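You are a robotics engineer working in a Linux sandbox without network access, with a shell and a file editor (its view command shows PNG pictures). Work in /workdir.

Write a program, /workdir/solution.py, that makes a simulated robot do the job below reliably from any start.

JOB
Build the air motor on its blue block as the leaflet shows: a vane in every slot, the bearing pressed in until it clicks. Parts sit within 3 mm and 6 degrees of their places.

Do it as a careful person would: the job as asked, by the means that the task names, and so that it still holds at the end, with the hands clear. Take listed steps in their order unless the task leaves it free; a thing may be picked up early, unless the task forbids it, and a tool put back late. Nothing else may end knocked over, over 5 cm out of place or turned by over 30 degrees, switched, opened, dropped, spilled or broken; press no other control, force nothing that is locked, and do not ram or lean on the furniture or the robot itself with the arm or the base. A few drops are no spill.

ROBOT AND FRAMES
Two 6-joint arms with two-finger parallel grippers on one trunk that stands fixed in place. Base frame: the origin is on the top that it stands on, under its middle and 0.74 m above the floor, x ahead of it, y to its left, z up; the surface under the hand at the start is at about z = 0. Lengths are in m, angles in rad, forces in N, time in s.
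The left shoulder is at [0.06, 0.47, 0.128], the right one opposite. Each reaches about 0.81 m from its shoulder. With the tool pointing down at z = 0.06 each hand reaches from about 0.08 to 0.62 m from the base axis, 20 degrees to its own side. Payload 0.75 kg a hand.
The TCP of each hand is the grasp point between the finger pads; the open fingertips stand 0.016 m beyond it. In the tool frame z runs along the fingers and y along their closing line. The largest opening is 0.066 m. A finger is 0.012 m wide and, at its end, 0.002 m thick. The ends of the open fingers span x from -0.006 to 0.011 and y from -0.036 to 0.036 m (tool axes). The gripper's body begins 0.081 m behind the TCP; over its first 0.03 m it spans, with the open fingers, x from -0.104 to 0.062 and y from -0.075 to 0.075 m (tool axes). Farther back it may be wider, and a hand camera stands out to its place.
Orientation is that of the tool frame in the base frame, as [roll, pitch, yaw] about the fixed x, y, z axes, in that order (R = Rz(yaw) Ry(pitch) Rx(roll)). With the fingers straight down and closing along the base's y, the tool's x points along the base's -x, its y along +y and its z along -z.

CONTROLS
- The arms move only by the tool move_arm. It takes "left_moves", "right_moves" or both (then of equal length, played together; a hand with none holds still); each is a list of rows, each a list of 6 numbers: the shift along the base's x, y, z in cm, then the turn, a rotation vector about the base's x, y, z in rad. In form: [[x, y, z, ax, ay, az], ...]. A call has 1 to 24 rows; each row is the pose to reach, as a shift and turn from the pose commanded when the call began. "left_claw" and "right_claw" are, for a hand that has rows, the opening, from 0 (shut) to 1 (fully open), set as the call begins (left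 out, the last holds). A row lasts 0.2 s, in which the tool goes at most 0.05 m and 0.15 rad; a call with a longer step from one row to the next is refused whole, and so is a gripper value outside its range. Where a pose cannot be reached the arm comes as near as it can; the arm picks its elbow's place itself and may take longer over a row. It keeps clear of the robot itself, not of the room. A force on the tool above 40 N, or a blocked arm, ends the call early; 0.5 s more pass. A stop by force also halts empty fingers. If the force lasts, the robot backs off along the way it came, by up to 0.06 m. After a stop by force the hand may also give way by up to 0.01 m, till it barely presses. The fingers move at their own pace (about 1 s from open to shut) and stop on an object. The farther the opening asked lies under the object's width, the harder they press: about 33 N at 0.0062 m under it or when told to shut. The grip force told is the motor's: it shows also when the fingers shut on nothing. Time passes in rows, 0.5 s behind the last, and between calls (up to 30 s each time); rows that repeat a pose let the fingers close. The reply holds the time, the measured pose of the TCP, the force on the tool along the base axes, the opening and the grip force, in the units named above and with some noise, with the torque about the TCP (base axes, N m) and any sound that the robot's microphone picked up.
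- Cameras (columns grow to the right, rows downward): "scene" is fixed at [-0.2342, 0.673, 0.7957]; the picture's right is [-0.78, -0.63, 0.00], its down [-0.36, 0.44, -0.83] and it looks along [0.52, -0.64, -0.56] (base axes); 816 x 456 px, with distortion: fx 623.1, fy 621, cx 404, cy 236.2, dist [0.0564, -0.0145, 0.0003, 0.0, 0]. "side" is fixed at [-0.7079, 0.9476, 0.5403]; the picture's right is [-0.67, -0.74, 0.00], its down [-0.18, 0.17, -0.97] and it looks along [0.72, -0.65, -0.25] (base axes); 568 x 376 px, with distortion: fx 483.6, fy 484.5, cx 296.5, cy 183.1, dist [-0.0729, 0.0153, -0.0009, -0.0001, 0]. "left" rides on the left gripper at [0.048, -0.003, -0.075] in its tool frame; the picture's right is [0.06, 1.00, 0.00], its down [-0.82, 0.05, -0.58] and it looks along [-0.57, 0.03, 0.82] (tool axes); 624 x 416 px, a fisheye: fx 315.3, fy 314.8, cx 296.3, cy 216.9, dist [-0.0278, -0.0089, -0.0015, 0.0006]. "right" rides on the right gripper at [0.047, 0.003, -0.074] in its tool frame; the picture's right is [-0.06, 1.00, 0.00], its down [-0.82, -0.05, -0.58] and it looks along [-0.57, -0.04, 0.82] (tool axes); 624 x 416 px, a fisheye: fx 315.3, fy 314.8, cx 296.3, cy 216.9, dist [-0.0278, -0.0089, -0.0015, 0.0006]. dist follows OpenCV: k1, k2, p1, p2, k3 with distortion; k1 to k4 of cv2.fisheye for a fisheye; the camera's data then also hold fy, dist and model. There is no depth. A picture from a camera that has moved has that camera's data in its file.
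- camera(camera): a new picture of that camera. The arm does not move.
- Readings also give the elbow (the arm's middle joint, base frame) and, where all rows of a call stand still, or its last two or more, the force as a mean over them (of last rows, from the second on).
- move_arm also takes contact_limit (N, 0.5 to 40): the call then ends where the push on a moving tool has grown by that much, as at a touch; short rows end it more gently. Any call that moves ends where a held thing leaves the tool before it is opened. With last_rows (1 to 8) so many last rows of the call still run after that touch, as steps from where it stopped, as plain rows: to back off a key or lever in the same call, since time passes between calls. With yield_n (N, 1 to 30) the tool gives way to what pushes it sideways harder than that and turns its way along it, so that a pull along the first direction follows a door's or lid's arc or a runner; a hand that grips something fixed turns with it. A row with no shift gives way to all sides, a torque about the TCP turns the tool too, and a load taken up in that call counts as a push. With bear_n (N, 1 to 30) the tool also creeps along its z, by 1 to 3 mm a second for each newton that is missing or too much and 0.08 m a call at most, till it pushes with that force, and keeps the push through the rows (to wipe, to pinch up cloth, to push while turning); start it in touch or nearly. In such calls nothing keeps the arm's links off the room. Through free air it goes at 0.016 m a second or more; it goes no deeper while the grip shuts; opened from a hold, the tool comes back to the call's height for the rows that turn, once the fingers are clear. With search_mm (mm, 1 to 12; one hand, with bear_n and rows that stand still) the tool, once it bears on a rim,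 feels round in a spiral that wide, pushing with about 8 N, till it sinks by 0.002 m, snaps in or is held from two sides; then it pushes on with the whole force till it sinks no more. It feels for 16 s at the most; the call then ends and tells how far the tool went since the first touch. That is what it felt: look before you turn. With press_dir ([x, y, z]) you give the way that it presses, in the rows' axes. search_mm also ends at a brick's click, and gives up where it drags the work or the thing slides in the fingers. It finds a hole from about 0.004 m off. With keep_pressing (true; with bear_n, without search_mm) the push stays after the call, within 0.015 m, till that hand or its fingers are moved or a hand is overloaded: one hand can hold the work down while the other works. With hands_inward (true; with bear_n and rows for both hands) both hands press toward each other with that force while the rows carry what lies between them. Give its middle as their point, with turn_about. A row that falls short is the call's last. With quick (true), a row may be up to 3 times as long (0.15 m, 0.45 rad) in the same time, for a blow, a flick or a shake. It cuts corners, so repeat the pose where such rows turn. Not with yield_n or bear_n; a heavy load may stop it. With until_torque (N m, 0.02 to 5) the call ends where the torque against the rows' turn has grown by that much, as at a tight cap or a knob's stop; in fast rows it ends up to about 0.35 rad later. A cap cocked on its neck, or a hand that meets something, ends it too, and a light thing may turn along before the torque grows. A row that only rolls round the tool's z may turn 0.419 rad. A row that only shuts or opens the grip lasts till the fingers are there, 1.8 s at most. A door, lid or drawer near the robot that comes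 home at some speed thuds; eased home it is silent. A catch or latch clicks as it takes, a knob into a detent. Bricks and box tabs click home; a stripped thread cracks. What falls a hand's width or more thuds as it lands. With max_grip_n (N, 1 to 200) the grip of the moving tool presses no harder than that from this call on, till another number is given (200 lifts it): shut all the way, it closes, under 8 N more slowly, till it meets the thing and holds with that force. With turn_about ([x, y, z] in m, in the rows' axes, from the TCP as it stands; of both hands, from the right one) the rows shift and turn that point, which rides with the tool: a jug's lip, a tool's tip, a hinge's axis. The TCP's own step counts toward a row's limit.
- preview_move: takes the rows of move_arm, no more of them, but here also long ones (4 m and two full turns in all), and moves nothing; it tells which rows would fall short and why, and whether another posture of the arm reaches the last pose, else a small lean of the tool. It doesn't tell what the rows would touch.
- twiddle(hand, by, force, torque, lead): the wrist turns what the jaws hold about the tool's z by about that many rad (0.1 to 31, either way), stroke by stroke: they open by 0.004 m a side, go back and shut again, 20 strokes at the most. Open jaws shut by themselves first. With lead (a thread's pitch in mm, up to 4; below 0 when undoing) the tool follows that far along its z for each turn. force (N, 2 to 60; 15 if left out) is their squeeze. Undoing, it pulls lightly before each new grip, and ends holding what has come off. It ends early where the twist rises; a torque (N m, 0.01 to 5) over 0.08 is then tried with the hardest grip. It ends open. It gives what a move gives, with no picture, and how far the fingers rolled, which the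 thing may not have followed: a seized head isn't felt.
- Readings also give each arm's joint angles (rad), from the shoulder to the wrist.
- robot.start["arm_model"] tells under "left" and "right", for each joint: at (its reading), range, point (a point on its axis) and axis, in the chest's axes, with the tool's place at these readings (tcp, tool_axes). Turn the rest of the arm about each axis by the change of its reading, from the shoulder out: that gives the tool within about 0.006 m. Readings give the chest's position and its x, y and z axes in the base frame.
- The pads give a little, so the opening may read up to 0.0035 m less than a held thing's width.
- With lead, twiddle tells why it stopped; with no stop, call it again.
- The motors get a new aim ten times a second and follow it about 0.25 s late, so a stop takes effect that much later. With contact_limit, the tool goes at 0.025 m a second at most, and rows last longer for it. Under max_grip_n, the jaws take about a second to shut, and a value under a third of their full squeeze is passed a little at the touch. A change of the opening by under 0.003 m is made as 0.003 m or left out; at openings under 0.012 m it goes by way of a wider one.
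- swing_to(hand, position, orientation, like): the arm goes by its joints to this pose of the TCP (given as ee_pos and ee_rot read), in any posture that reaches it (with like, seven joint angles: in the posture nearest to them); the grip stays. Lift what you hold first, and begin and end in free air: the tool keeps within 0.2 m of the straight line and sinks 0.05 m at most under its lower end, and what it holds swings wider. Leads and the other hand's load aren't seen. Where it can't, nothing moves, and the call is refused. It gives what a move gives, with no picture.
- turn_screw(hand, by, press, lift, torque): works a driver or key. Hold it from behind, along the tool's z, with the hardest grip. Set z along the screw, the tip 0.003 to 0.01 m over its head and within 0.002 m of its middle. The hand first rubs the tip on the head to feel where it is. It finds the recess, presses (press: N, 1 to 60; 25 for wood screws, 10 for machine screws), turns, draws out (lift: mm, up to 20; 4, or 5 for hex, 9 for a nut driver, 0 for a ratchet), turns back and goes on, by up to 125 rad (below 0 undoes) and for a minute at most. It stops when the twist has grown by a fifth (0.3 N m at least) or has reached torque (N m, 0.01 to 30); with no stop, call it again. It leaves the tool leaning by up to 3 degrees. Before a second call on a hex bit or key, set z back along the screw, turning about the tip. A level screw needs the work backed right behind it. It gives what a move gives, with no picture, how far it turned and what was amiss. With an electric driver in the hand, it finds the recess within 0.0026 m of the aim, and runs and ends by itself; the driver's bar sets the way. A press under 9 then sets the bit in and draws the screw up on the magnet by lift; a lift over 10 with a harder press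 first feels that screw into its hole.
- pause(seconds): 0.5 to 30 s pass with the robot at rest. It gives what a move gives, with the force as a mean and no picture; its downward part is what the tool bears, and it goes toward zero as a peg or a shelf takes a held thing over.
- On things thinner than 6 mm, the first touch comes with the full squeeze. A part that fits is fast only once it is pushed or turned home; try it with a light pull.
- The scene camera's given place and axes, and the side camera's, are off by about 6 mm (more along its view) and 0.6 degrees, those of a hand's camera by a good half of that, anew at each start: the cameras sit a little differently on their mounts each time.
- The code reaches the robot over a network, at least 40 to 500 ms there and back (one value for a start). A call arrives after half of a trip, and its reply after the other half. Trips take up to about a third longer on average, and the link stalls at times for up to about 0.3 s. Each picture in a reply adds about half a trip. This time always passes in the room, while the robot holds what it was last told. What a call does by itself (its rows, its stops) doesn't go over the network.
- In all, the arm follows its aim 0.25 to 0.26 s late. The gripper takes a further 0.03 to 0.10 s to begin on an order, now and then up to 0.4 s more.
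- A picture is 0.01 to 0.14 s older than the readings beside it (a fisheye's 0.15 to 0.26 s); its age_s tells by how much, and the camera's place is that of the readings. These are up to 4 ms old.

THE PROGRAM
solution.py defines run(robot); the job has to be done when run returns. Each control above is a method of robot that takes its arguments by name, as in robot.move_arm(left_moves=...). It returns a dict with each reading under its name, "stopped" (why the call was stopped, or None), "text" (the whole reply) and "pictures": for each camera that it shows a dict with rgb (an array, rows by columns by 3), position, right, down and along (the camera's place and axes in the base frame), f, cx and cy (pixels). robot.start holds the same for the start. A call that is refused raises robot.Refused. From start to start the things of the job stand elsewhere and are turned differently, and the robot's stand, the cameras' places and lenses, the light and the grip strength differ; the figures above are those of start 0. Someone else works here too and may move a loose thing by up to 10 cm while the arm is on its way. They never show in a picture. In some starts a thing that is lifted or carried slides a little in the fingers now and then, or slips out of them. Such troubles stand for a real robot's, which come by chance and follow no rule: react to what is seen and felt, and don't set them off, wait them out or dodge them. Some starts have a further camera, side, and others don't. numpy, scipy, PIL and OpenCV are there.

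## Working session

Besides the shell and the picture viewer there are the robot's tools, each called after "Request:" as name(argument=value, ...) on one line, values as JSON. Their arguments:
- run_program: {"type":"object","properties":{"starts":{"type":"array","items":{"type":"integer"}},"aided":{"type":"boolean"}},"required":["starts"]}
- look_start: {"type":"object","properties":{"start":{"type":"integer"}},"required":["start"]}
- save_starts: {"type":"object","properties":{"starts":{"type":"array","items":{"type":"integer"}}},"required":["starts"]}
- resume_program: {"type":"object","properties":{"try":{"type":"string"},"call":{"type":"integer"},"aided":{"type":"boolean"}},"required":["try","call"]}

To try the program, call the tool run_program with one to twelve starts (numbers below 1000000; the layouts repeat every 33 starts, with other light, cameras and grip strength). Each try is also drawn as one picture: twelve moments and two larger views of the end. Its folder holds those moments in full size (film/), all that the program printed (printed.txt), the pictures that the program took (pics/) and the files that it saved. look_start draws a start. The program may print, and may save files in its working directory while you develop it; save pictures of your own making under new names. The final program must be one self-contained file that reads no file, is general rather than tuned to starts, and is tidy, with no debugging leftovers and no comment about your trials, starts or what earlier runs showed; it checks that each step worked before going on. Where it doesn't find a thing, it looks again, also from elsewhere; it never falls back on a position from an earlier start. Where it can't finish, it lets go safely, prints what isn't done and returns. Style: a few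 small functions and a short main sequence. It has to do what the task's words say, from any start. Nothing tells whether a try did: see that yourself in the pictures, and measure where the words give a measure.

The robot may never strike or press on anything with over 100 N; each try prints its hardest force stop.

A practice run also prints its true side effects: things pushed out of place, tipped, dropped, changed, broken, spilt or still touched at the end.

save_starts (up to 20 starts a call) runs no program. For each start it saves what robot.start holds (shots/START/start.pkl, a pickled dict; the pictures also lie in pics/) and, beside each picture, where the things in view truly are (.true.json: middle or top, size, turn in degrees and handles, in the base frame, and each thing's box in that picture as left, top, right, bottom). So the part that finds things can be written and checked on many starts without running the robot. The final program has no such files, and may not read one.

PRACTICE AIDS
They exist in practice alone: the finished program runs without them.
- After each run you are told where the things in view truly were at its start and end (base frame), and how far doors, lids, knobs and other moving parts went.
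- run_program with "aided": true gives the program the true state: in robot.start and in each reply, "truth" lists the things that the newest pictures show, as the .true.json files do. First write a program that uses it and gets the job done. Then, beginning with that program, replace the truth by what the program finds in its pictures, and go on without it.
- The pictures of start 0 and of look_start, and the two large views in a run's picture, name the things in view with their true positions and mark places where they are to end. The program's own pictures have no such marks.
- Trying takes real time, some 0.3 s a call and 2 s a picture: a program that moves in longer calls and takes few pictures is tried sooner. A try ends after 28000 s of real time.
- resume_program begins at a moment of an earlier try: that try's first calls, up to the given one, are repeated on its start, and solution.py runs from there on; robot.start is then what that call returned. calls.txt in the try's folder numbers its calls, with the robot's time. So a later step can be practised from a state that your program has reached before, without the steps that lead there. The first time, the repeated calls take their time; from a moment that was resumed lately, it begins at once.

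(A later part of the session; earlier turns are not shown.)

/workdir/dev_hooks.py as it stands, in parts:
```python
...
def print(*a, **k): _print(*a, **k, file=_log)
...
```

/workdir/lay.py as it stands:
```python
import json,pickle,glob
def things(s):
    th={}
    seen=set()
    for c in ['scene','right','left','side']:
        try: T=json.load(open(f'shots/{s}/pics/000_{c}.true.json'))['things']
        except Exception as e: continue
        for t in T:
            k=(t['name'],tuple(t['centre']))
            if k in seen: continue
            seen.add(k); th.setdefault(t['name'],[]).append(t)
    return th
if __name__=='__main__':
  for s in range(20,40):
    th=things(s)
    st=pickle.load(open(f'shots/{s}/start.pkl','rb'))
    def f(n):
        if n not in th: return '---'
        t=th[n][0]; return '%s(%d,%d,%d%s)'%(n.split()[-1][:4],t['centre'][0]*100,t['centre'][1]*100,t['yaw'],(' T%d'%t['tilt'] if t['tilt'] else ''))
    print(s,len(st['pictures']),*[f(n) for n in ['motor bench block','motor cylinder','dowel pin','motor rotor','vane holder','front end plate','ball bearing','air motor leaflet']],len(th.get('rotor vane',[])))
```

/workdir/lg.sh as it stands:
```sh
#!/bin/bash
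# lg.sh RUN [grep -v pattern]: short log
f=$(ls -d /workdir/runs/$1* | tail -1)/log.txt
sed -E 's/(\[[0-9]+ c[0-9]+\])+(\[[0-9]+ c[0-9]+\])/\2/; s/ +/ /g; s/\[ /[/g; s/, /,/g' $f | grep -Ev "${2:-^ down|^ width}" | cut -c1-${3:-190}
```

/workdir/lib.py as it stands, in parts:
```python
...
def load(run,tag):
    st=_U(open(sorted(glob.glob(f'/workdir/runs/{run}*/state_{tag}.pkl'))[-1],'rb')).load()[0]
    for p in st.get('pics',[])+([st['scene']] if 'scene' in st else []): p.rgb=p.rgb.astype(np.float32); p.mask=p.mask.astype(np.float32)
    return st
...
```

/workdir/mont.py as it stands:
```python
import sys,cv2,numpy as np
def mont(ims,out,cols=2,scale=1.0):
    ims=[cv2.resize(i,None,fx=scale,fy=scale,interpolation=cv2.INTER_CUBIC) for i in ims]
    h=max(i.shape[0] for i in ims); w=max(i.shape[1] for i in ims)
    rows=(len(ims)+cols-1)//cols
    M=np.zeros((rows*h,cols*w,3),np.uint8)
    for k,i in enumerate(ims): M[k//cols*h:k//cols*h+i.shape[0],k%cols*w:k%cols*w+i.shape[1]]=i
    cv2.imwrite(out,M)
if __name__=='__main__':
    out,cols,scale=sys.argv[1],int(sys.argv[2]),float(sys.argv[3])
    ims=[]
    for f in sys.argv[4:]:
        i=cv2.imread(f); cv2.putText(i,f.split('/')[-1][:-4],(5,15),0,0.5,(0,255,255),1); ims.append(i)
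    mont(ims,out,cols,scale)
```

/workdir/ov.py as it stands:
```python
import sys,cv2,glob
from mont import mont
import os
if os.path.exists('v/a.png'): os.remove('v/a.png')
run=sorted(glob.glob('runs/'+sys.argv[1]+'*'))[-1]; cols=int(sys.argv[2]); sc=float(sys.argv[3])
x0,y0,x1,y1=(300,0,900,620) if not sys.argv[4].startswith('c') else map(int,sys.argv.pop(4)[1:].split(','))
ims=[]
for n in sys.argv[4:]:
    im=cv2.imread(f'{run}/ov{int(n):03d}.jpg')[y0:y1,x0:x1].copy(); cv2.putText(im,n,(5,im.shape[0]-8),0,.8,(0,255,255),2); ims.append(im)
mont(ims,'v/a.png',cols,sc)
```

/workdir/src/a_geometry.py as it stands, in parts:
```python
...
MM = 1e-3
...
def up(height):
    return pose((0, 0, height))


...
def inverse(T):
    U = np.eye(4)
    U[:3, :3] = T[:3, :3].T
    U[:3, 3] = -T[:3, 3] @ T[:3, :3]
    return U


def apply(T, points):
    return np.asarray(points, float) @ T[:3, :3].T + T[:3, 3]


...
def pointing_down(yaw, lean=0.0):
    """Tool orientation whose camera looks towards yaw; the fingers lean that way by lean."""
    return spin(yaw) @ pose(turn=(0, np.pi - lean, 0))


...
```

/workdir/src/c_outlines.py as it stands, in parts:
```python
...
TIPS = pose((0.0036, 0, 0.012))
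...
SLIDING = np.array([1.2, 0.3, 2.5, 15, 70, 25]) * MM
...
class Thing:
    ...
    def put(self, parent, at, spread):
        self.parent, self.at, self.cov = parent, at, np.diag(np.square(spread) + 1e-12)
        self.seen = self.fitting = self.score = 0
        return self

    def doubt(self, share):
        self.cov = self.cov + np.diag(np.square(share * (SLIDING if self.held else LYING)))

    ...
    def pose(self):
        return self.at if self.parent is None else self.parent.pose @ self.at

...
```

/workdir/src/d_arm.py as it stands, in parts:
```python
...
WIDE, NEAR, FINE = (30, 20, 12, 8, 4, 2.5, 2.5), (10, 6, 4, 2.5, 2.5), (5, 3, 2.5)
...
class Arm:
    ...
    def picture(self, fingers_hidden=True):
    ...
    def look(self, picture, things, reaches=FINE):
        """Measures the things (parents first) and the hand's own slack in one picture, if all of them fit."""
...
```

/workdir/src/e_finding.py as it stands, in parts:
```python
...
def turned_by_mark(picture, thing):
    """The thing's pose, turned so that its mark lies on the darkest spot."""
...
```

```bash
cd /workdir; ./lg.sh 030 '^ width|settle' 200
```

```text
CHECKPOINT s0 call 69
plan pin right 0.1 lean 0.15 [1.36 0.71 1.11 0.06 1.17 -0.16] [0.83 0.15 1.97 0.15 0.92 -0.69]
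[3 c78] round [-0.61 0.58 -1.92 8.08 0.23] [(51,38),(45,20)]
 held 40 27 [-0.1 -0. -0.5] [-1. 16. 0.] [0.33 0.1 0.41 3.48 8.18 12.26] [('pin',[164,82,75],-121.0,1)]
 slid pin 16 32 [-2.43 -1.33 1.14 64.76 0.7 ] [2.89 -64.69 -1.09]
[6 c89] lower pin 6.0 [-0.56 0.01 1.77 6.77 -1.49] 6.2 [(83,72),(27,27)] [('pin',[303,-174,61],-124.0,0)]
 seated [-0.52 0.1 0.36 3.85 -4.01] None
[7 c94] placed pin [-0.19 0.29 -0.65 2.55 -0. ] [0.4 0.23 1.95 9.13 18.39 4. ] [(146,142),(45,44)] [('pin',[303,-174,54],-124.0,1)]
[8 c96] placed pin [-0.51 0.13 0.91 17.89 0.03] [0.27 0.16 0.49 2.56 4.81 5.66] [(139,132),(47,42)] [('pin',[303,-174,54],-124.0,1)]
CHECKPOINT s1 call 96
plan cylinder right 1.45 lean 0.0 [0.98 0.79 0.97 0.03 1.39 1.71] [0.91 0.26 1.76 0.03 1.12 -0.79]
[12 c108] round [-1.31 1.33 0.04 3.85 -0.19] [(126,96)]
 held 118 94 [0. -0.2 -0.6] [4. -0. -0.] [0.1 0.04 0.17 2.65 1.72 3.87] [('cylinder',[359,-9,51],36.0,1)]
[13 c114] peek 47 46 [-0.24 25.5 88.59] [0.42 0.23 0.3 4.45 7.01 4. ] [('pin',[303,-174,54],-124.0,1)]
[16 c120] lower cylinder 53.0 [-0.01 -0.26 -0.7 1.73 -1.19] -0.4 [(84,83),(21,19),(118,83)] [('cylinder',[304,-150,105],176.0,0)]
[17 c122] lower cylinder 46.0 [0.25 0.14 -0.83 3.26 -0.84] -0.7 [(84,80),(14,11),(118,85)] [('cylinder',[303,-150,98],176.0,0)]
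[18 c124] lower cylinder 37.0 [0.32 0.27 0.16 3.64 -1.07] -0.5 [(80,77),(9,5),(118,83)] [('cylinder',[303,-150,90],176.0,0)]
[19 c126] lower cylinder 27.0 [0.47 -0.41 -0.39 4.11 0.54] -0.2 [(81,76),(4,0),(118,84)] [('cylinder',[303,-149,79],177.0,0)]
 slid cylinder 52 54 [-0.14 0.1 0.08 11.76 22.08] [10.88 4.71 -22.03]
[20 c128] lower cylinder 17.0 [0.35 -0.36 -0.42 12.06 20.85] -1.2 [(80,76),(0,0),(118,87)] [('cylinder',[303,-149,68],177.0,0)]
[21 c130] lower cylinder 8.0 [-0.77 -0.08 -0.18 5.37 0.42] -0.8 [(74,72),(11,10),(114,69)] [('cylinder',[305,-149,61],175.0,0)]
[22 c132] lower cylinder 2.0 [-0.72 -0.07 1.04 9.83 0.06] -0.5 [(72,69),(13,13),(114,72)] [('cylinder',[305,-149,56],175.0,0)]
[23 c134] lower cylinder -3.0 [-0.61 0.02 2.57 5.65 -1.71] 4.2 [(67,66),(17,14),(97,60)] [('cylinder',[305,-149,53],175.0,1)]
[24 c138] placed cylinder [-0.66 0.13 -0.64 0.18 8.63] [0.12 0.22 0.57 1. 1.01 7.08] [(90,90),(17,14),(113,94)] [('cylinder',[305,-149,53],175.0,0)]
[25 c140] placed cylinder [-0.64 0.25 -0.59 0.14 7.81] [0.13 0.15 0.37 1.01 1. 7.91] [(78,78),(17,14),(114,77)] [('cylinder',[305,-149,53],175.0,0)]
CHECKPOINT s2 call 140
plan rotor right 1.17 lean 0.0 [1.43 0.41 1.5 0.03 1.24 -0.09] [0.91 0.23 1.71 0.03 1.21 -0.01]
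[28 c149] round [-0.76 0.52 -1.3 4.64 10.96] [(119,72)]
 held 86 59 [-0.3 -0.8 -0.4] [11. -1. -0.] [0.19 0.08 0.34 2.51 3.24 5.44] [('rotor',[117,-19,74],-88.0,1)]
[31 c159] lower rotor 49.0 [0.03 -1.27 -1.14 6.44 -1.05] -0.5 [(79,79),(17,17),(78,60),(86,50)] [('rotor',[304,-150,109],-123.0,1)]
 slid rotor 29 39 [-0.12 -2.55 1.56 36.47 2.17] [16.61 32.49 -1.76]
[32 c161] lower rotor 41.0 [-0.52 -1.64 1.25 35.33 2.4 ] -0.7 [(77,77),(17,17),(77,60),(82,58)] [('rotor',[304,-148,102],-123.0,0)]
[33 c163] lower rotor 31.0 [-0.13 -1.62 -2.85 5.56 7.99] -3.2 [(73,73),(17,16),(80,64),(63,43)] [('rotor',[305,-149,88],-123.0,2)]
[34 c165] lower rotor 21.0 [2.34 0.05 2.35 9.98 -9.17] 0.4 [(74,74),(17,14),(82,68),(61,41)] [('rotor',[307,-148,83],-124.0,2)]
[35 c167] lower rotor 14.0 [1.85 -1.42 0.3 4.46 -8.49] -0.1 [(74,74),(17,14),(79,65),(59,42)] [('rotor',[306,-149,74],-124.0,2)]
[36 c169] lower rotor 8.0 [1.57 0.07 3.46 3.69 -0.89] 11.4 [(74,72),(17,17),(80,66),(59,36)] [('rotor',[306,-148,71],-124.0,1)]
[39 c177] lower rotor 49.0 [0.62 -0.92 -0.83 9.37 -0.55] -0.5 [(77,76),(17,15),(79,63),(87,54)] [('rotor',[305,-148,107],-124.0,1)]
[40 c179] lower rotor 41.0 [0.09 -0.07 -1.23 2.94 -1.69] -0.6 [(76,76),(17,17),(79,60),(67,43)] [('rotor',[304,-148,99],-124.0,2)]
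[41 c181] lower rotor 31.0 [-0.82 -0.89 -0.06 3.97 -1.46] -0.8 [(76,76),(17,17),(79,60),(63,41)] [('rotor',[303,-148,90],-124.0,2)]
[42 c183] lower rotor 21.0 [-0.53 -0.25 0.64 4.86 0.06] 0.0 [(75,74),(17,16),(82,65),(61,40)] [('rotor',[304,-148,81],-124.0,2)]
[43 c185] lower rotor 14.0 [-0.64 -0.24 0.33 1.92 0.86] 0.1 [(74,74),(17,17),(83,70),(60,42)] [('rotor',[304,-148,74],-124.0,2)]
 slid rotor -2 10 [-2.42 -1.96 0.84 38.77 13.4 ] [-16.95 35.48 -11.68]
[44 c187] lower rotor 8.0 [-1.43 0.13 4.51 31.55 15.33] 11.4 [(73,71),(17,17),(83,71),(60,43)] [('rotor',[305,-146,72],-124.0,1)]
 slid rotor 25 37 [0.17 1.41 0.32 22.95 -0.93] [-9.24 -20.97 1.53]
[47 c195] lower rotor 49.0 [-0.97 0.25 -0.73 1.14 3. ] -0.4 [(76,76),(17,17),(79,63),(87,56)] [('rotor',[303,-148,106],-125.0,1)]
[48 c197] lower rotor 41.0 [-0.93 0.38 -0.98 1.84 4.87] -2.0 [(76,76),(17,17),(80,70),(67,41)] [('rotor',[303,-148,98],-125.0,1)]
[49 c199] lower rotor 31.0 [-0.61 1.09 -0.59 1.27 8.36] 0.0 [(75,74),(17,15),(81,70),(63,41)] [('rotor',[304,-148,89],-124.0,1)]
[50 c201] lower rotor 21.0 [-0.43 -0.19 0.58 2.94 2.02] -0.5 [(75,75),(17,16),(83,72),(61,42)] [('rotor',[304,-149,80],-125.0,1)]
 slid rotor 18 28 [-0.84 -2.43 -0.26 42.77 -0.32] [8.74 41.87 -0.25]
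[51 c203] lower rotor 14.0 [-1.85 -1.73 -0.2 42.61 2.98] 0.0 [(75,75),(17,13),(83,72),(60,45)] [('rotor',[304,-148,72],-125.0,1)]
[52 c205] lower rotor 8.0 [-0.39 -1.86 -2.02 14.22 6.82] -5.0 [(74,73),(17,17),(76,64),(58,44)] [('rotor',[304,-149,65],-125.0,1)]
[53 c207] lower rotor 2.0 [0.27 -0.77 -0.42 4.38 -5.32] -3.7 [(75,75),(17,17),(79,60),(56,38)] [('rotor',[305,-149,61],-126.0,1)]
 slid rotor -15 7 [2.04 3.11 -0.71 63.15 -1.23] [2.5 -63.11 0.6 ]
[54 c209] lower rotor -3.0 [3. 4.34 3.92 72.44 -7.27] 10.3 [(74,70),(17,15),(83,67),(55,32)] [('rotor',[305,-148,61],-126.0,1)]
[55 c213] placed rotor [-0.32 -0.14 0.44 0.08 -40.08] [0.18 0.21 0.59 1. 1. 5.18] [(90,89),(17,16),(114,86),(96,84)] [('rotor',[304,-149,61],-126.0,0)]
[56 c215] placed rotor [-0.03 -0.17 0.13 0.23 -43.46] [0.12 0.18 0.39 1. 0.99 3.96] [(70,70),(17,12),(110,86),(94,90)] [('rotor',[304,-149,61],-126.0,0)]
CHECKPOINT s3 call 215
plan vane right 1.47 lean 0.3 [-0.06 -0.23 2.49 0.25 0.63 -0.56] [0.9 -0.01 2.02 0.04 0.84 0.02]
[59 c225] round [0.42 0.22 -0.43 1.2 0.99] [(82,55),(49,45)]
 held 43 43 [-1.1 0.1 -0.1] [-1. -12. 7.] [0.31 0.09 0.44 4.27 9.79 8.86] [('vane',[337,-458,71],22.0,1)]
 slid vane 31 36 [3.59 -0.31 -0.03 104.49 -14.89] [-8.3 103.73 17.63]
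 slid vane 31 33 [-3.76 0.22 0.36 108.54 3.14] [6.95 -108.28 -4.2 ]
[65 c242] lower vane 41.0 [-1.42 0.26 -0.34 2.39 -2.05] 0.1 [(78,64),(17,13),(86,64),(61,42),(30,26)] [('vane',[295,-161,94],55.0,1)]
 slid vane 8 15 [0.79 -0.26 0.27 14.59 7.66] [-10.23 11.87 -5.09]
[66 c244] lower vane 32.0 [0.02 -0.21 0.01 12.58 15.11] 1.7 [(81,68),(17,17),(77,53),(49,32),(21,16)] [('vane',[294,-161,85],55.0,1)]
[76 c248] heights [2,6,4,8,2,2,2,2,12]
 placed vane 0.032 [('vane',[296,-160,52],54.0,0)]
CHECKPOINT s4 call 248
plan vane right 1.95 lean 0.3 [0.1 -0.28 2.53 0.18 0.61 -0.34] [1.05 0.34 1.53 -0.21 1.46 2.32]
[79 c258] round [0.12 -0.4 -0.29 3.92 3.03] [(94,71),(49,48)]
 held 42 42 [-1.2 0. -0.1] [-0. -12. 2.] [0.3 0.08 0.44 4.14 9.61 9. ] [('vane',[322,-424,71],22.0,1),('vane',[296,-160,52],54.0,0)]
 slid vane 29 31 [-3.77 0.38 0.39 107.34 -17.53] [11.98 -107.08 14.82]
[83 c271] lower vane 41.0 [-3.46 0.67 -0.03 106.49 -20.81] 0.9 [(77,68),(0,0),(79,55),(58,43),(29,27)] [('vane',[296,-160,52],54.0,0)]
[84 c273] lower vane 32.0 [-1.33 0.27 -1.76 10.05 1.27] -3.7 [(78,71),(0,0),(69,46),(45,30),(16,13)] [('vane',[296,-160,52],54.0,0)]
[94 c277] heights [1,2,3,2,5,0,8,4,10]
 placed vane 0.032 [('vane',[297,-132,52],-67.0,0),('vane',[296,-160,52],53.0,0)]
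CHECKPOINT s5 call 277
plan vane right 1.96 lean 0.3 [0.27 -0.31 2.55 0.09 0.6 -0.12] [0.77 0.35 1.52 0.27 1.47 -2.24]
[97 c287] round [0.27 1.16 -0.28 0.65 -3.42] [(97,73),(49,47)]
 held 44 42 [-1. 0.1 -0.1] [-2. -11. 2.] [0.3 0.1 0.44 4.31 9.63 9.15] [('vane',[310,-391,72],23.0,1),('vane',[297,-132,52],-67.0,0),('vane',[296,-160,52],53.0,0)]
 slid vane 24 32 [8.6 -0.45 1.43 225.91 -28.87] [-4.51 225.61 30.78]
 slid vane 27 35 [-5.28 0.46 0.32 147.87 5.36] [12.49 -147.11 -9.87]
 slid vane 18 22 [-2.11 0.02 0.22 66.4 8.07] [1. -66.31 -8.77]
[102 c302] lower vane 41.0 [-2. 0.12 -1.76 68.49 20.03] -3.3 [(80,64),(17,17),(86,62),(65,61),(30,26)] [('vane',[295,-160,52],53.0,0)]
 slid vane 4 13 [-6.95 -0.2 1.37 201.82 23.45] [-10.86 -201.79 -21.01]
[103 c304] lower vane 32.0 [-7.26 -0.39 0.67 209.38 24.77] -3.6 [(84,68),(17,16),(75,55),(50,47),(16,11)] [('vane',[295,-160,52],53.0,0)]
[113 c308] heights [1,6,3,10,7,6,4,4,4]
 placed vane 0.012 [('vane',[320,-152,52],171.0,0),('vane',[297,-132,52],-67.0,0),('vane',[295,-160,52],53.0,0)]
CHECKPOINT s6 call 308
plan vane right 3.38 lean 0.15 [0.43 -0.02 2.23 0.04 1.08 0.08] [0.79 0.14 1.81 0.18 1.14 1.99]
[116 c318] round [0.3 -0.31 0.27 3.52 7.45] [(86,63),(49,45)]
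 held 26 23 [-0.7 0.1 -0.2] [-3. -9. 2.] [0.3 0.11 0.45 4.33 8.62 11.91] [('vane',[296,-358,70],22.0,0),('vane',[320,-152,52],171.0,0),('vane',[297,-132,52],-67.0,0),('vane',[295,-160,52],53.0,0)]
 slid vane 5 9 [-1.97 0.92 0.86 58.66 -16.34] [14.8 -55.91 19.06]
 slid vane 8 20 [-1.74 0.2 0.32 45.49 3.76] [8.5 -44.75 -2.87]
[120 c330] lower vane 41.0 [-1.99 0.93 2.02 44.43 7.12] 9.9 [(69,69),(0,0),(71,69),(93,86),(19,15)] [('vane',[295,-160,52],52.0,0)]
 slid vane -6 5 [-5.71 -0.24 1.61 143.64 -0.69] [-3.18 -143.55 -4.14]
 slid vane 13 18 [-4.97 -0.05 1.63 120.53 -4.18] [-2.91 -120.57 0.52]
[133 c349]lost sight [('block',63,63),('pin',0,0),('cylinder',50,18),('rotor',74,53),('vane',33,30)]
```

```bash
cd /workdir; python ov.py 030 4 0.8 c380,120,840,740 30 36 44 53 62 119 120 133
```

```text
(no output)
```

View /workdir/v/a.png

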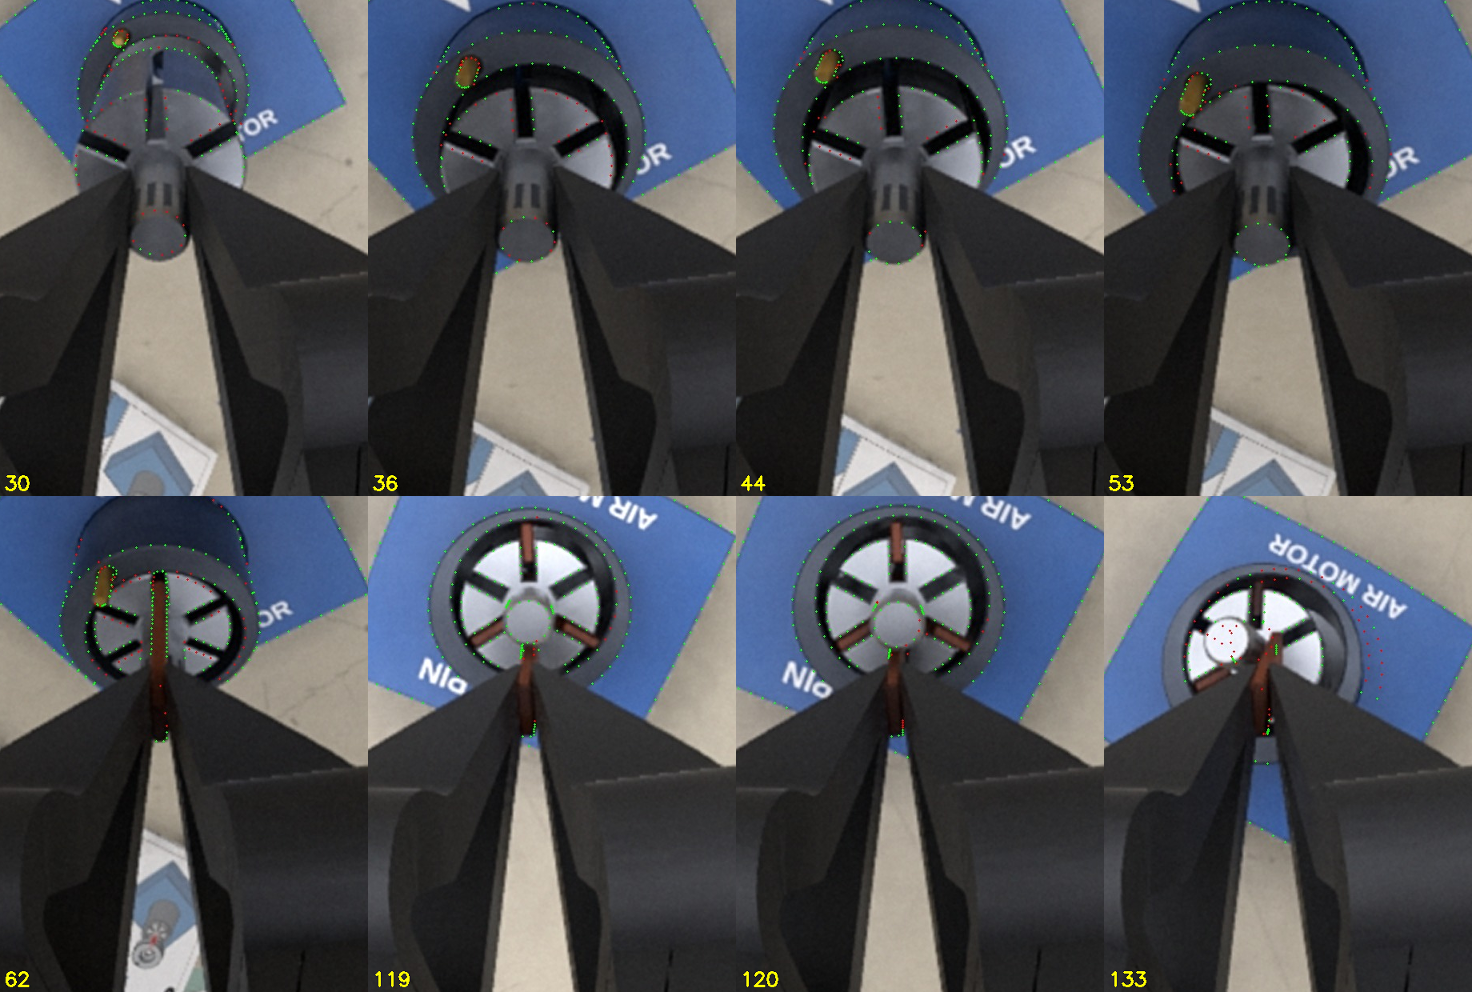

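```bash
cd /workdir; ./lg.sh 026 '^ width|settle|^ down' 260 | grep -E "placed|plan" | cut -c1-260; ls start0 start0/pics; python - <<'E'
import cv2
im=cv2.imread('start0/pics/000_scene.png'); print(im.shape)
E
```

```text
plan vane right 1.48 lean 0.3 [-0.06 -0.24 2.49 0.25 0.63 -0.55] [0.89 -0.01 2.01 0.07 0.84 -0.05]
[13 c179] placed vane [0. 0. 0. 0. 0.] 10 10 [('vane',[295,-161,52],56.0,0)]
plan vane right 1.6 lean 0.3 [0.1 -0.29 2.53 0.18 0.61 -0.34] [1.07 0.1 1.87 -0.28 1.07 1.34]
[28 c219] placed vane [0. 0. 0. 0. 0.] 10 10 [('vane',[289,-148,52],-4.0,0),('vane',[295,-161,52],56.0,0)]
plan vane right 1.62 lean 0.3 [0.27 -0.31 2.55 0.09 0.6 -0.11] [0.73 0.13 1.84 0.35 1.11 -1.37]
[37 c245] placed vane [0. 0. 0. 0. 0.] 11 10 [('vane',[311,-162,52],116.0,0),('vane',[289,-148,52],-4.0,0),('vane',[295,-161,52],56.0,0)]
plan vane right 1.91 lean 0.3 [0.44 -0.31 2.56 0.01 0.6 0.12] [1.06 0.33 1.55 -0.22 1.45 2.28]
[49 c278] placed vane [0. 0. 0. 0. 0.] 10 10 [('vane',[297,-135,52],-65.0,0),('vane',[311,-162,52],116.0,0),('vane',[289,-148,52],-4.0,0),('vane',[295,-161,52],56.0,0)]
plan vane right 1.97 lean 0.3 [0.62 -0.29 2.54 -0.08 0.61 0.34] [0.77 0.36 1.51 0.26 1.49 -2.28]
[60 c310] placed vane [0. 0. 0. 0. 0.] 9 9 [('vane',[319,-149,52],177.0,0),('vane',[297,-135,52],-65.0,0),('vane',[311,-162,52],116.0,0),('vane',[289,-148,52],-4.0,0),('vane',[295,-161,52],56.0,0)]
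plan vane right 2.53 lean 0.0 [0.69 -0.08 2.29 0.03 0.93 0.34] [0.91 0.26 1.62 0.03 1.26 -0.01]
start0:
pics

start0/pics:
000_left.json
000_left.png
000_right.json
000_right.png
000_scene.json
000_scene.png
000_side.json
000_side.png
(456, 816, 3)
```

View /workdir/runs/026_start0/film.png

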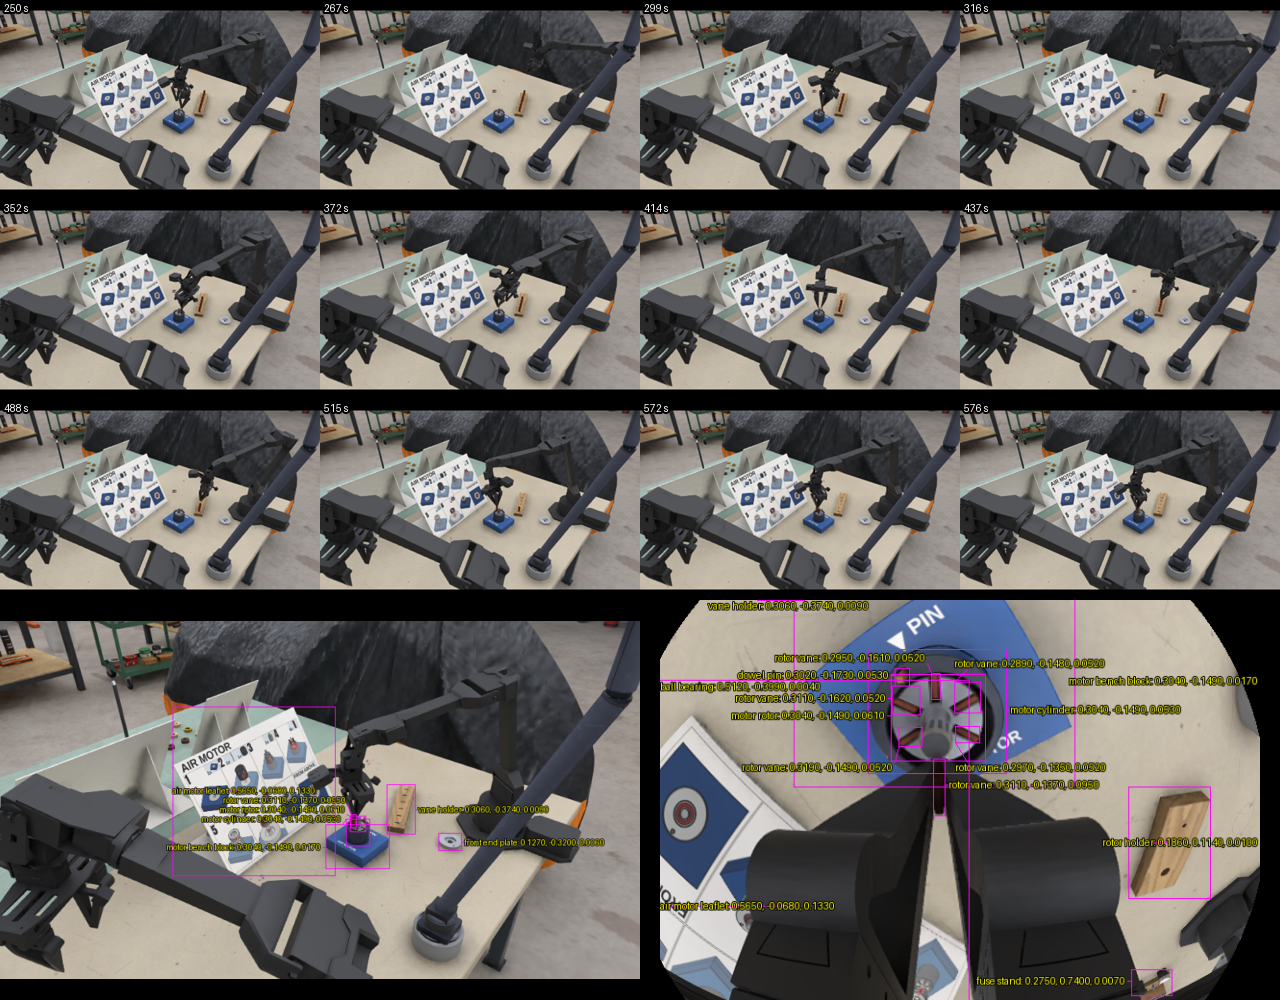

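```bash
cd /workdir; ./lg.sh 030 '^ width' 150 | tail -19; python ov.py 030 5 0.7 c400,100,820,620 121 122 123 124 125 126 127 128 129 130
```

```text
[116 c318] round [0.3 -0.31 0.27 3.52 7.45] [(86,63),(49,45)]
 held 26 23 [-0.7 0.1 -0.2] [-3. -9. 2.] [0.3 0.11 0.45 4.33 8.62 11.91] [('vane',[296,-358,70],22.0,0),('vane',[320,-152,52],171.0,0),('vane',[297,-1
[117 c324] settle vane [-1.81 -0.92 8.19 15.77 0.45] [(70,69),(4,4),(91,79),(101,100),(26,21)] [0.29 0.1 0.46 3.97 7.28 11.64]
 slid vane 5 9 [-1.97 0.92 0.86 58.66 -16.34] [14.8 -55.91 19.06]
[118 c326] settle vane [-2.35 -0.35 -1.04 55.31 -24.89] [(68,68),(0,0),(77,70),(97,88),(27,20)] [0.93 0.14 1.49 4.82 10. 20.68]
[119 c328] settle vane [-0.01 0.54 0.55 5.13 -3.67] [(71,71),(0,0),(73,70),(95,93),(23,19)] [0.92 0.13 1.48 4.08 10.33 19.41]
 slid vane 8 20 [-1.74 0.2 0.32 45.49 3.76] [8.5 -44.75 -2.87]
[120 c330] lower vane 41.0 [-1.99 0.93 2.02 44.43 7.12] 9.9 [(69,69),(0,0),(71,69),(93,86),(19,15)] [('vane',[295,-160,52],52.0,0)]
 slid vane -6 5 [-5.71 -0.24 1.61 143.64 -0.69] [-3.18 -143.55 -4.14]
[121 c333] settle vane [-7.14 -1.5 10.31 147.49 -1.31] [(71,71),(0,0),(75,73),(98,93),(13,9)] [1.58 0.23 2.54 11.59 63.05 26.19]
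 slid vane 13 18 [-4.97 -0.05 1.63 120.53 -4.18] [-2.91 -120.57 0.52]
[123 c335] settle vane [-11.16 -0.11 1.9 119.83 -8.29] [(66,66),(0,0),(69,67),(92,78),(19,18)] [1.85 0.28 2.89 16.69 44.87 34.41]
[125 c337] settle vane [3.66 -4.93 2.25 11.66 -31. ] [(61,61),(0,0),(56,48),(50,41),(22,22)] [1.85 0.27 2.89 16.46 44.43 33.55]
[127 c339] settle vane [0.99 -4.35 1.58 4.97 -31.83] [(61,61),(0,0),(52,20),(61,45),(31,31)] [1.84 0.27 2.81 13.99 15.54 25.44]
[128 c341] settle vane [-0.31 -3.81 3.5 8.42 -22.89] [(62,62),(0,0),(53,20),(68,43),(30,29)] [1.84 0.27 2.8 13.92 12.89 24.54]
[129 c343] settle vane [0.44 -3.45 3.09 2.95 -16.45] [(62,62),(0,0),(52,27),(64,47),(32,30)] [1.84 0.27 2.8 13.66 11.64 24.03]
[130 c345] settle vane [-0.64 -3.33 1.53 8.92 -20.97] [(62,62),(0,0),(50,21),(69,46),(33,31)] [1.84 0.26 2.8 13.26 11.41 23.29]
[131 c347] settle vane [-0.21 -2.43 2.63 5.52 -14.09] [(62,62),(0,0),(51,19),(69,44),(33,30)] [1.83 0.26 2.8 13.2 11.67 22.95]
[133 c349]lost sight [('block',63,63),('pin',0,0),('cylinder',50,18),('rotor',74,53),('vane',33,30)]
```

View /workdir/v/a.png

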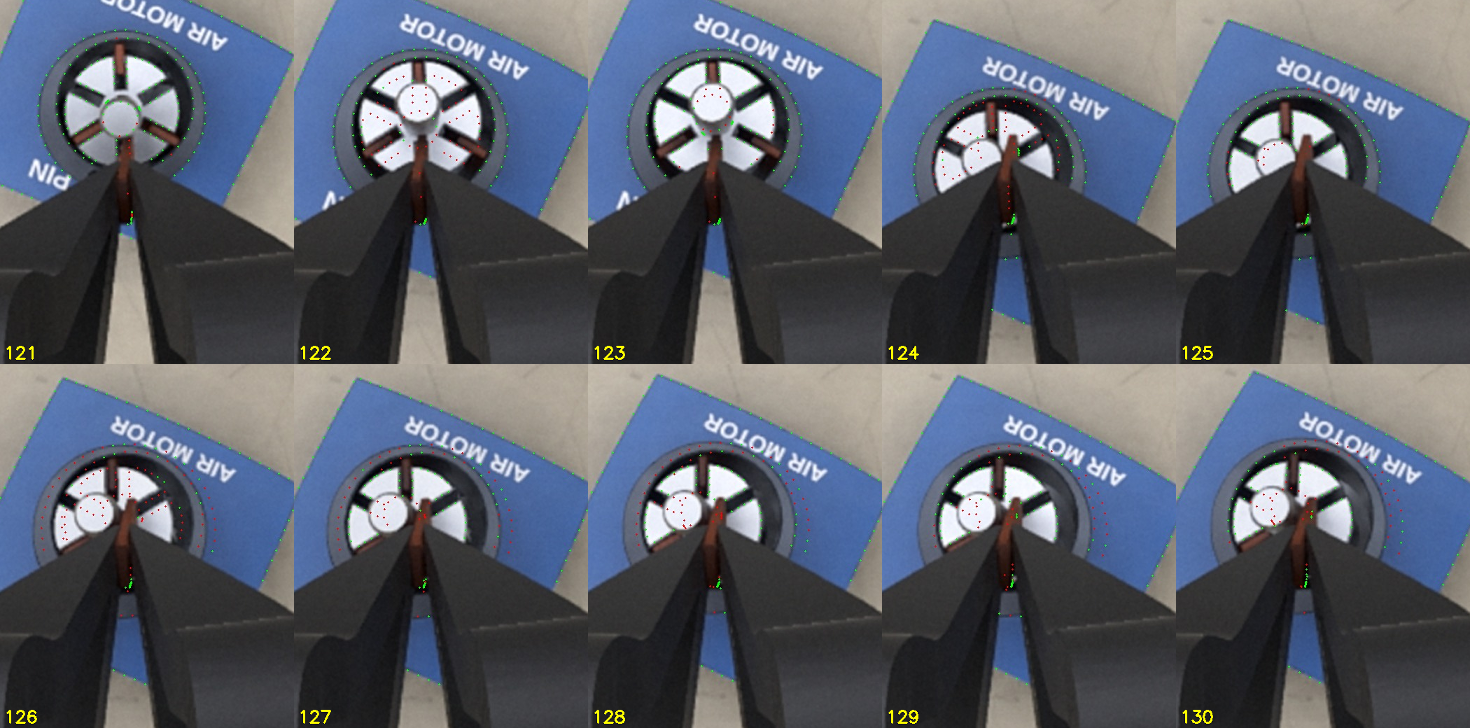

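```bash
cd /workdir; ls runs/030_start0/pics | head -8; python - <<'E'
import cv2,glob
from mont import mont
fs=sorted(glob.glob('runs/030_start0/pics/*right.png'))
print(len(fs),[f.split('/')[-1][:3] for f in fs][20:40])
E
head -5 runs/030_start0/calls.txt; cat raw.py
```

```text
098_right.json
098_right.png
103_right.json
103_right.png
105_right.json
105_right.png
108_right.json
108_right.png
110 ['159', '161', '163', '165', '167', '169', '174', '176', '180', '183', '186', '189', '192', '194', '196', '198', '201', '203', '205', '207']
1 5.0 s move_arm
2 10.4 s move_arm
3 10.4 s camera
4 16.0 s move_arm
5 17.6 s move_arm
import sys,cv2,glob,os
from mont import mont
if os.path.exists('v/a.png'): os.remove('v/a.png')
run=sorted(glob.glob('runs/'+sys.argv[1]+'*'))[-1]; cols=int(sys.argv[2]); sc=float(sys.argv[3])
x0,y0,x1,y1=map(int,sys.argv[4][1:].split(','))
calls=[int(l.split()[0]) for l in open(run+'/calls.txt') if l.split()[-1]=='camera']
files=[f for f in sorted(glob.glob(run+'/pics/*.png')) if not os.path.basename(f).startswith('000')]
calls=calls[-len(files):]
ims=[]
for n in sys.argv[5:]:
    im=cv2.imread(files[calls.index(int(n))])[y0:y1,x0:x1]
    im=cv2.resize(im,None,fx=sc,fy=sc,interpolation=cv2.INTER_CUBIC); cv2.putText(im,'c'+n,(5,im.shape[0]-8),0,.6,(0,255,255),1); ims.append(im)
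mont(ims,'v/a.png',cols,1)
```

```bash
cd /workdir; df -h . | tail -1; python raw.py 030 3 3 c215,60,385,280 149 153 159 169 187 207
```

```text
/dev/vda        252G  2.6G   79G   4% /Traceback (most recent call last):
  File "/workdir/raw.py", line 11, in <module>
    im=cv2.imread(files[calls.index(int(n))])[y0:y1,x0:x1]
                        ~~~~~~~~~~~^^^^^^^^
ValueError: 153 is not in list
```

View /workdir/v/a.png

```text
The path /workdir/v/a.png does not exist. Please provide a valid path.
```

```bash
cd /workdir; python raw.py 030 3 3 c215,60,385,280 149 152 159 169 187 207
```

```text
(no output)
```

View /workdir/v/a.png

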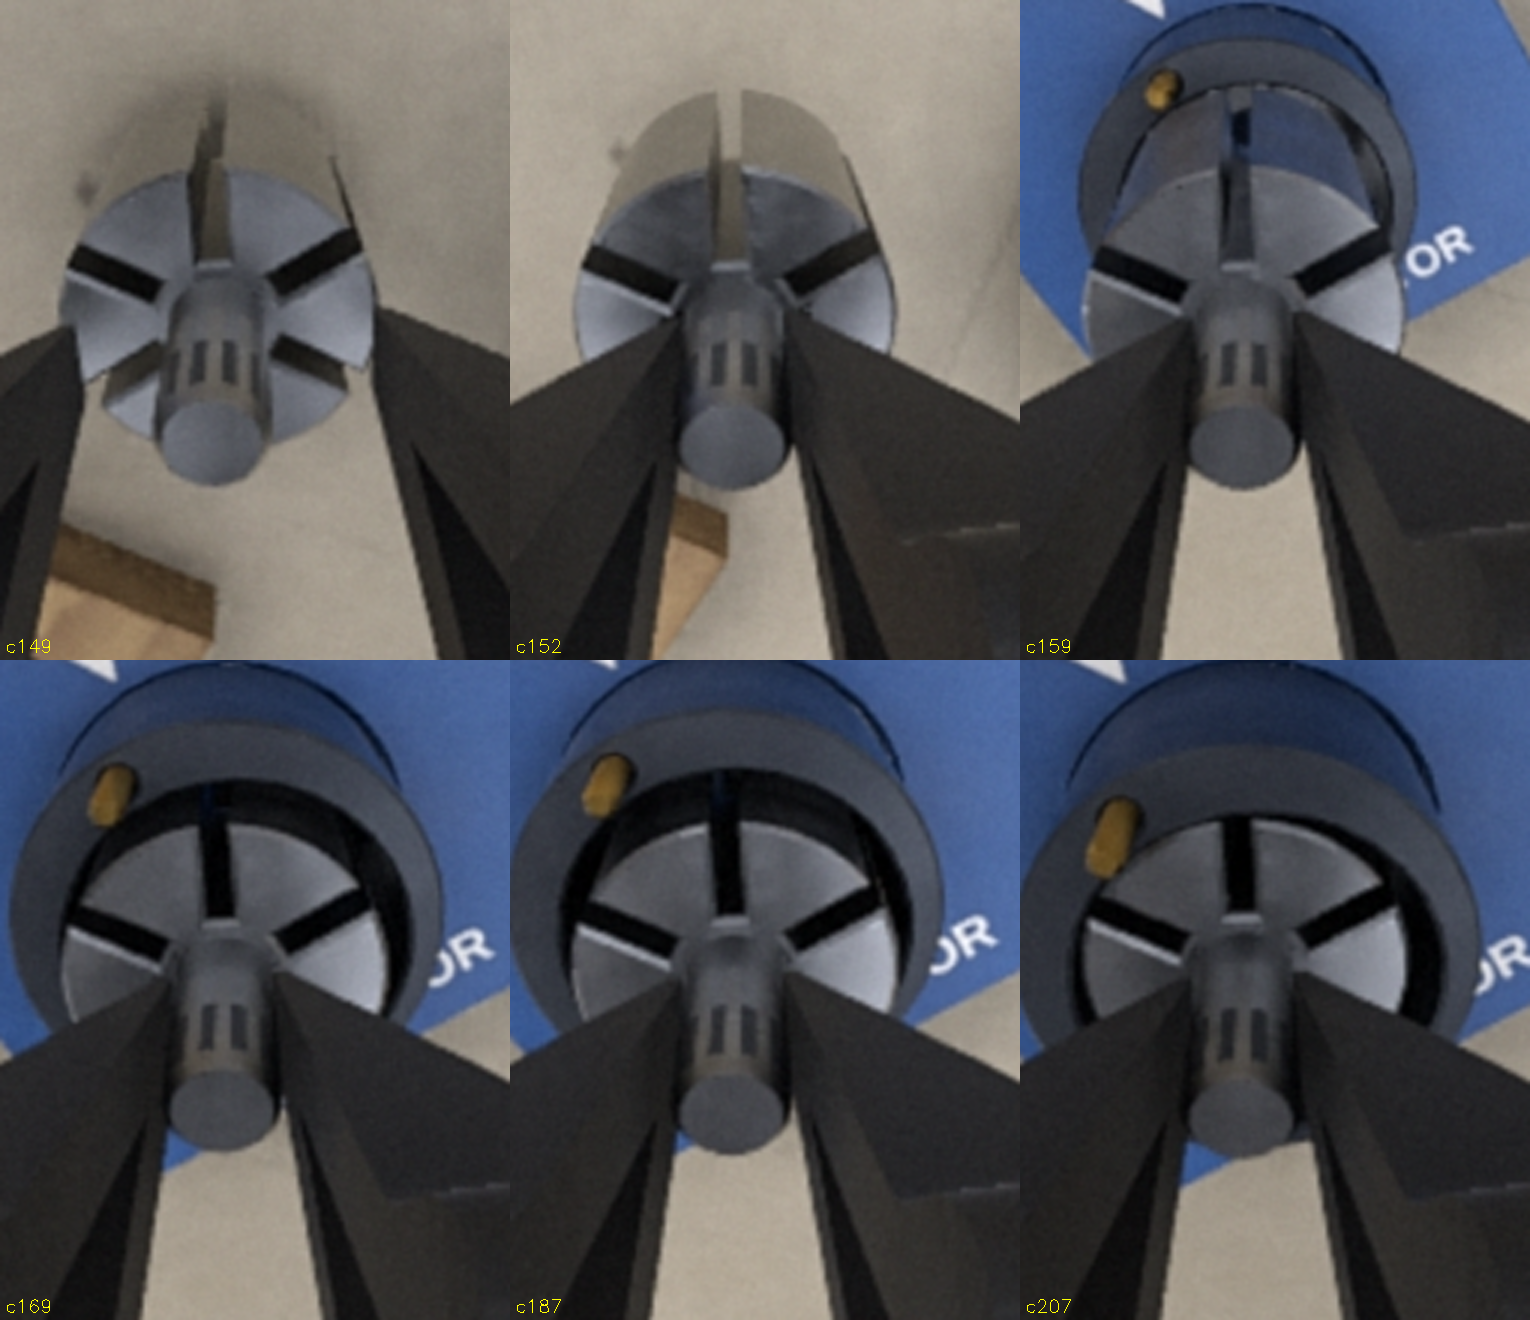

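```bash
cd /workdir; cat >> lib.py <<'E'
def shot(run, call):
    """camera data of a call of a run"""
    import os
    run=sorted(glob.glob('/workdir/runs/'+run+'*'))[-1]
    calls=[int(l.split()[0]) for l in open(run+'/calls.txt') if l.split()[-1]=='camera']
    files=[f for f in sorted(glob.glob(run+'/pics/*.png')) if not os.path.basename(f).startswith('000')]
    f=files[calls[-len(files):].index(call)]
    d=json.load(open(f[:-4]+'.json')); d['rgb']=cv2.imread(f)[...,::-1]; return d
class Replay:
    def __init__(s,d): s.d=d
    def camera(s,camera): return dict(pictures={camera:s.d})
E
cat > t12.py <<'E'
exec(open('lib.py').read())
b=load('027','s1')['bench']; arm=b.arms[0]; part=b.cylinder; part.score=0
arm.reply=dict(arm.reply); arm.reply['right_gripper_width']=0.0576
for c in (135,138,141,153):
    d=shot('027',c)
    if c==135: print([k for k in d])
    d.setdefault('f',d.get('fx'))
    arm.robot=Replay(d); pic=arm.picture()
    best=None
    for z in (0,4,8):
        part.put(arm,pose((0,0,z*MM))@inverse(up(.030)@pointing_down(-np.pi/2+.15)@inverse(TIPS)),SLIDING)
        arm.look(pic,[part],WIDE); part.at=turned_by_mark(pic,part); part.doubt(.5); arm.look(pic,[part])
        if best is None or part.score>best[0]: best=(part.score,part.seen,part.at)
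    at=best[2]; print(c,best[:2],apply(at,[0,0,.03])*1e3,(at[:3,2]*1e3),at[:3,1]*1e3)
E
python t12.py
```

```text
['position', 'right', 'down', 'along', 'f', 'cx', 'cy', 'fy', 'dist', 'model', 'age_s', 'rgb']
135 (68, 118) [ 3.72 -0.05  8.55] [  33.38    2.76 -999.44] [981.45 188.8   33.3 ]
138 (76, 126) [ 3.25 -0.03 19.35] [  88.6     4.36 -996.06] [981.15 172.04  88.02]
141 (73, 125) [ 3.25 -0.05 19.37] [  90.97    2.88 -995.85] [976.65 195.17  89.78]
153 (60, 124) [ 4.59 -0.05 19.16] [ -66.55    2.61 -997.78] [978.34 196.63 -64.74]
```

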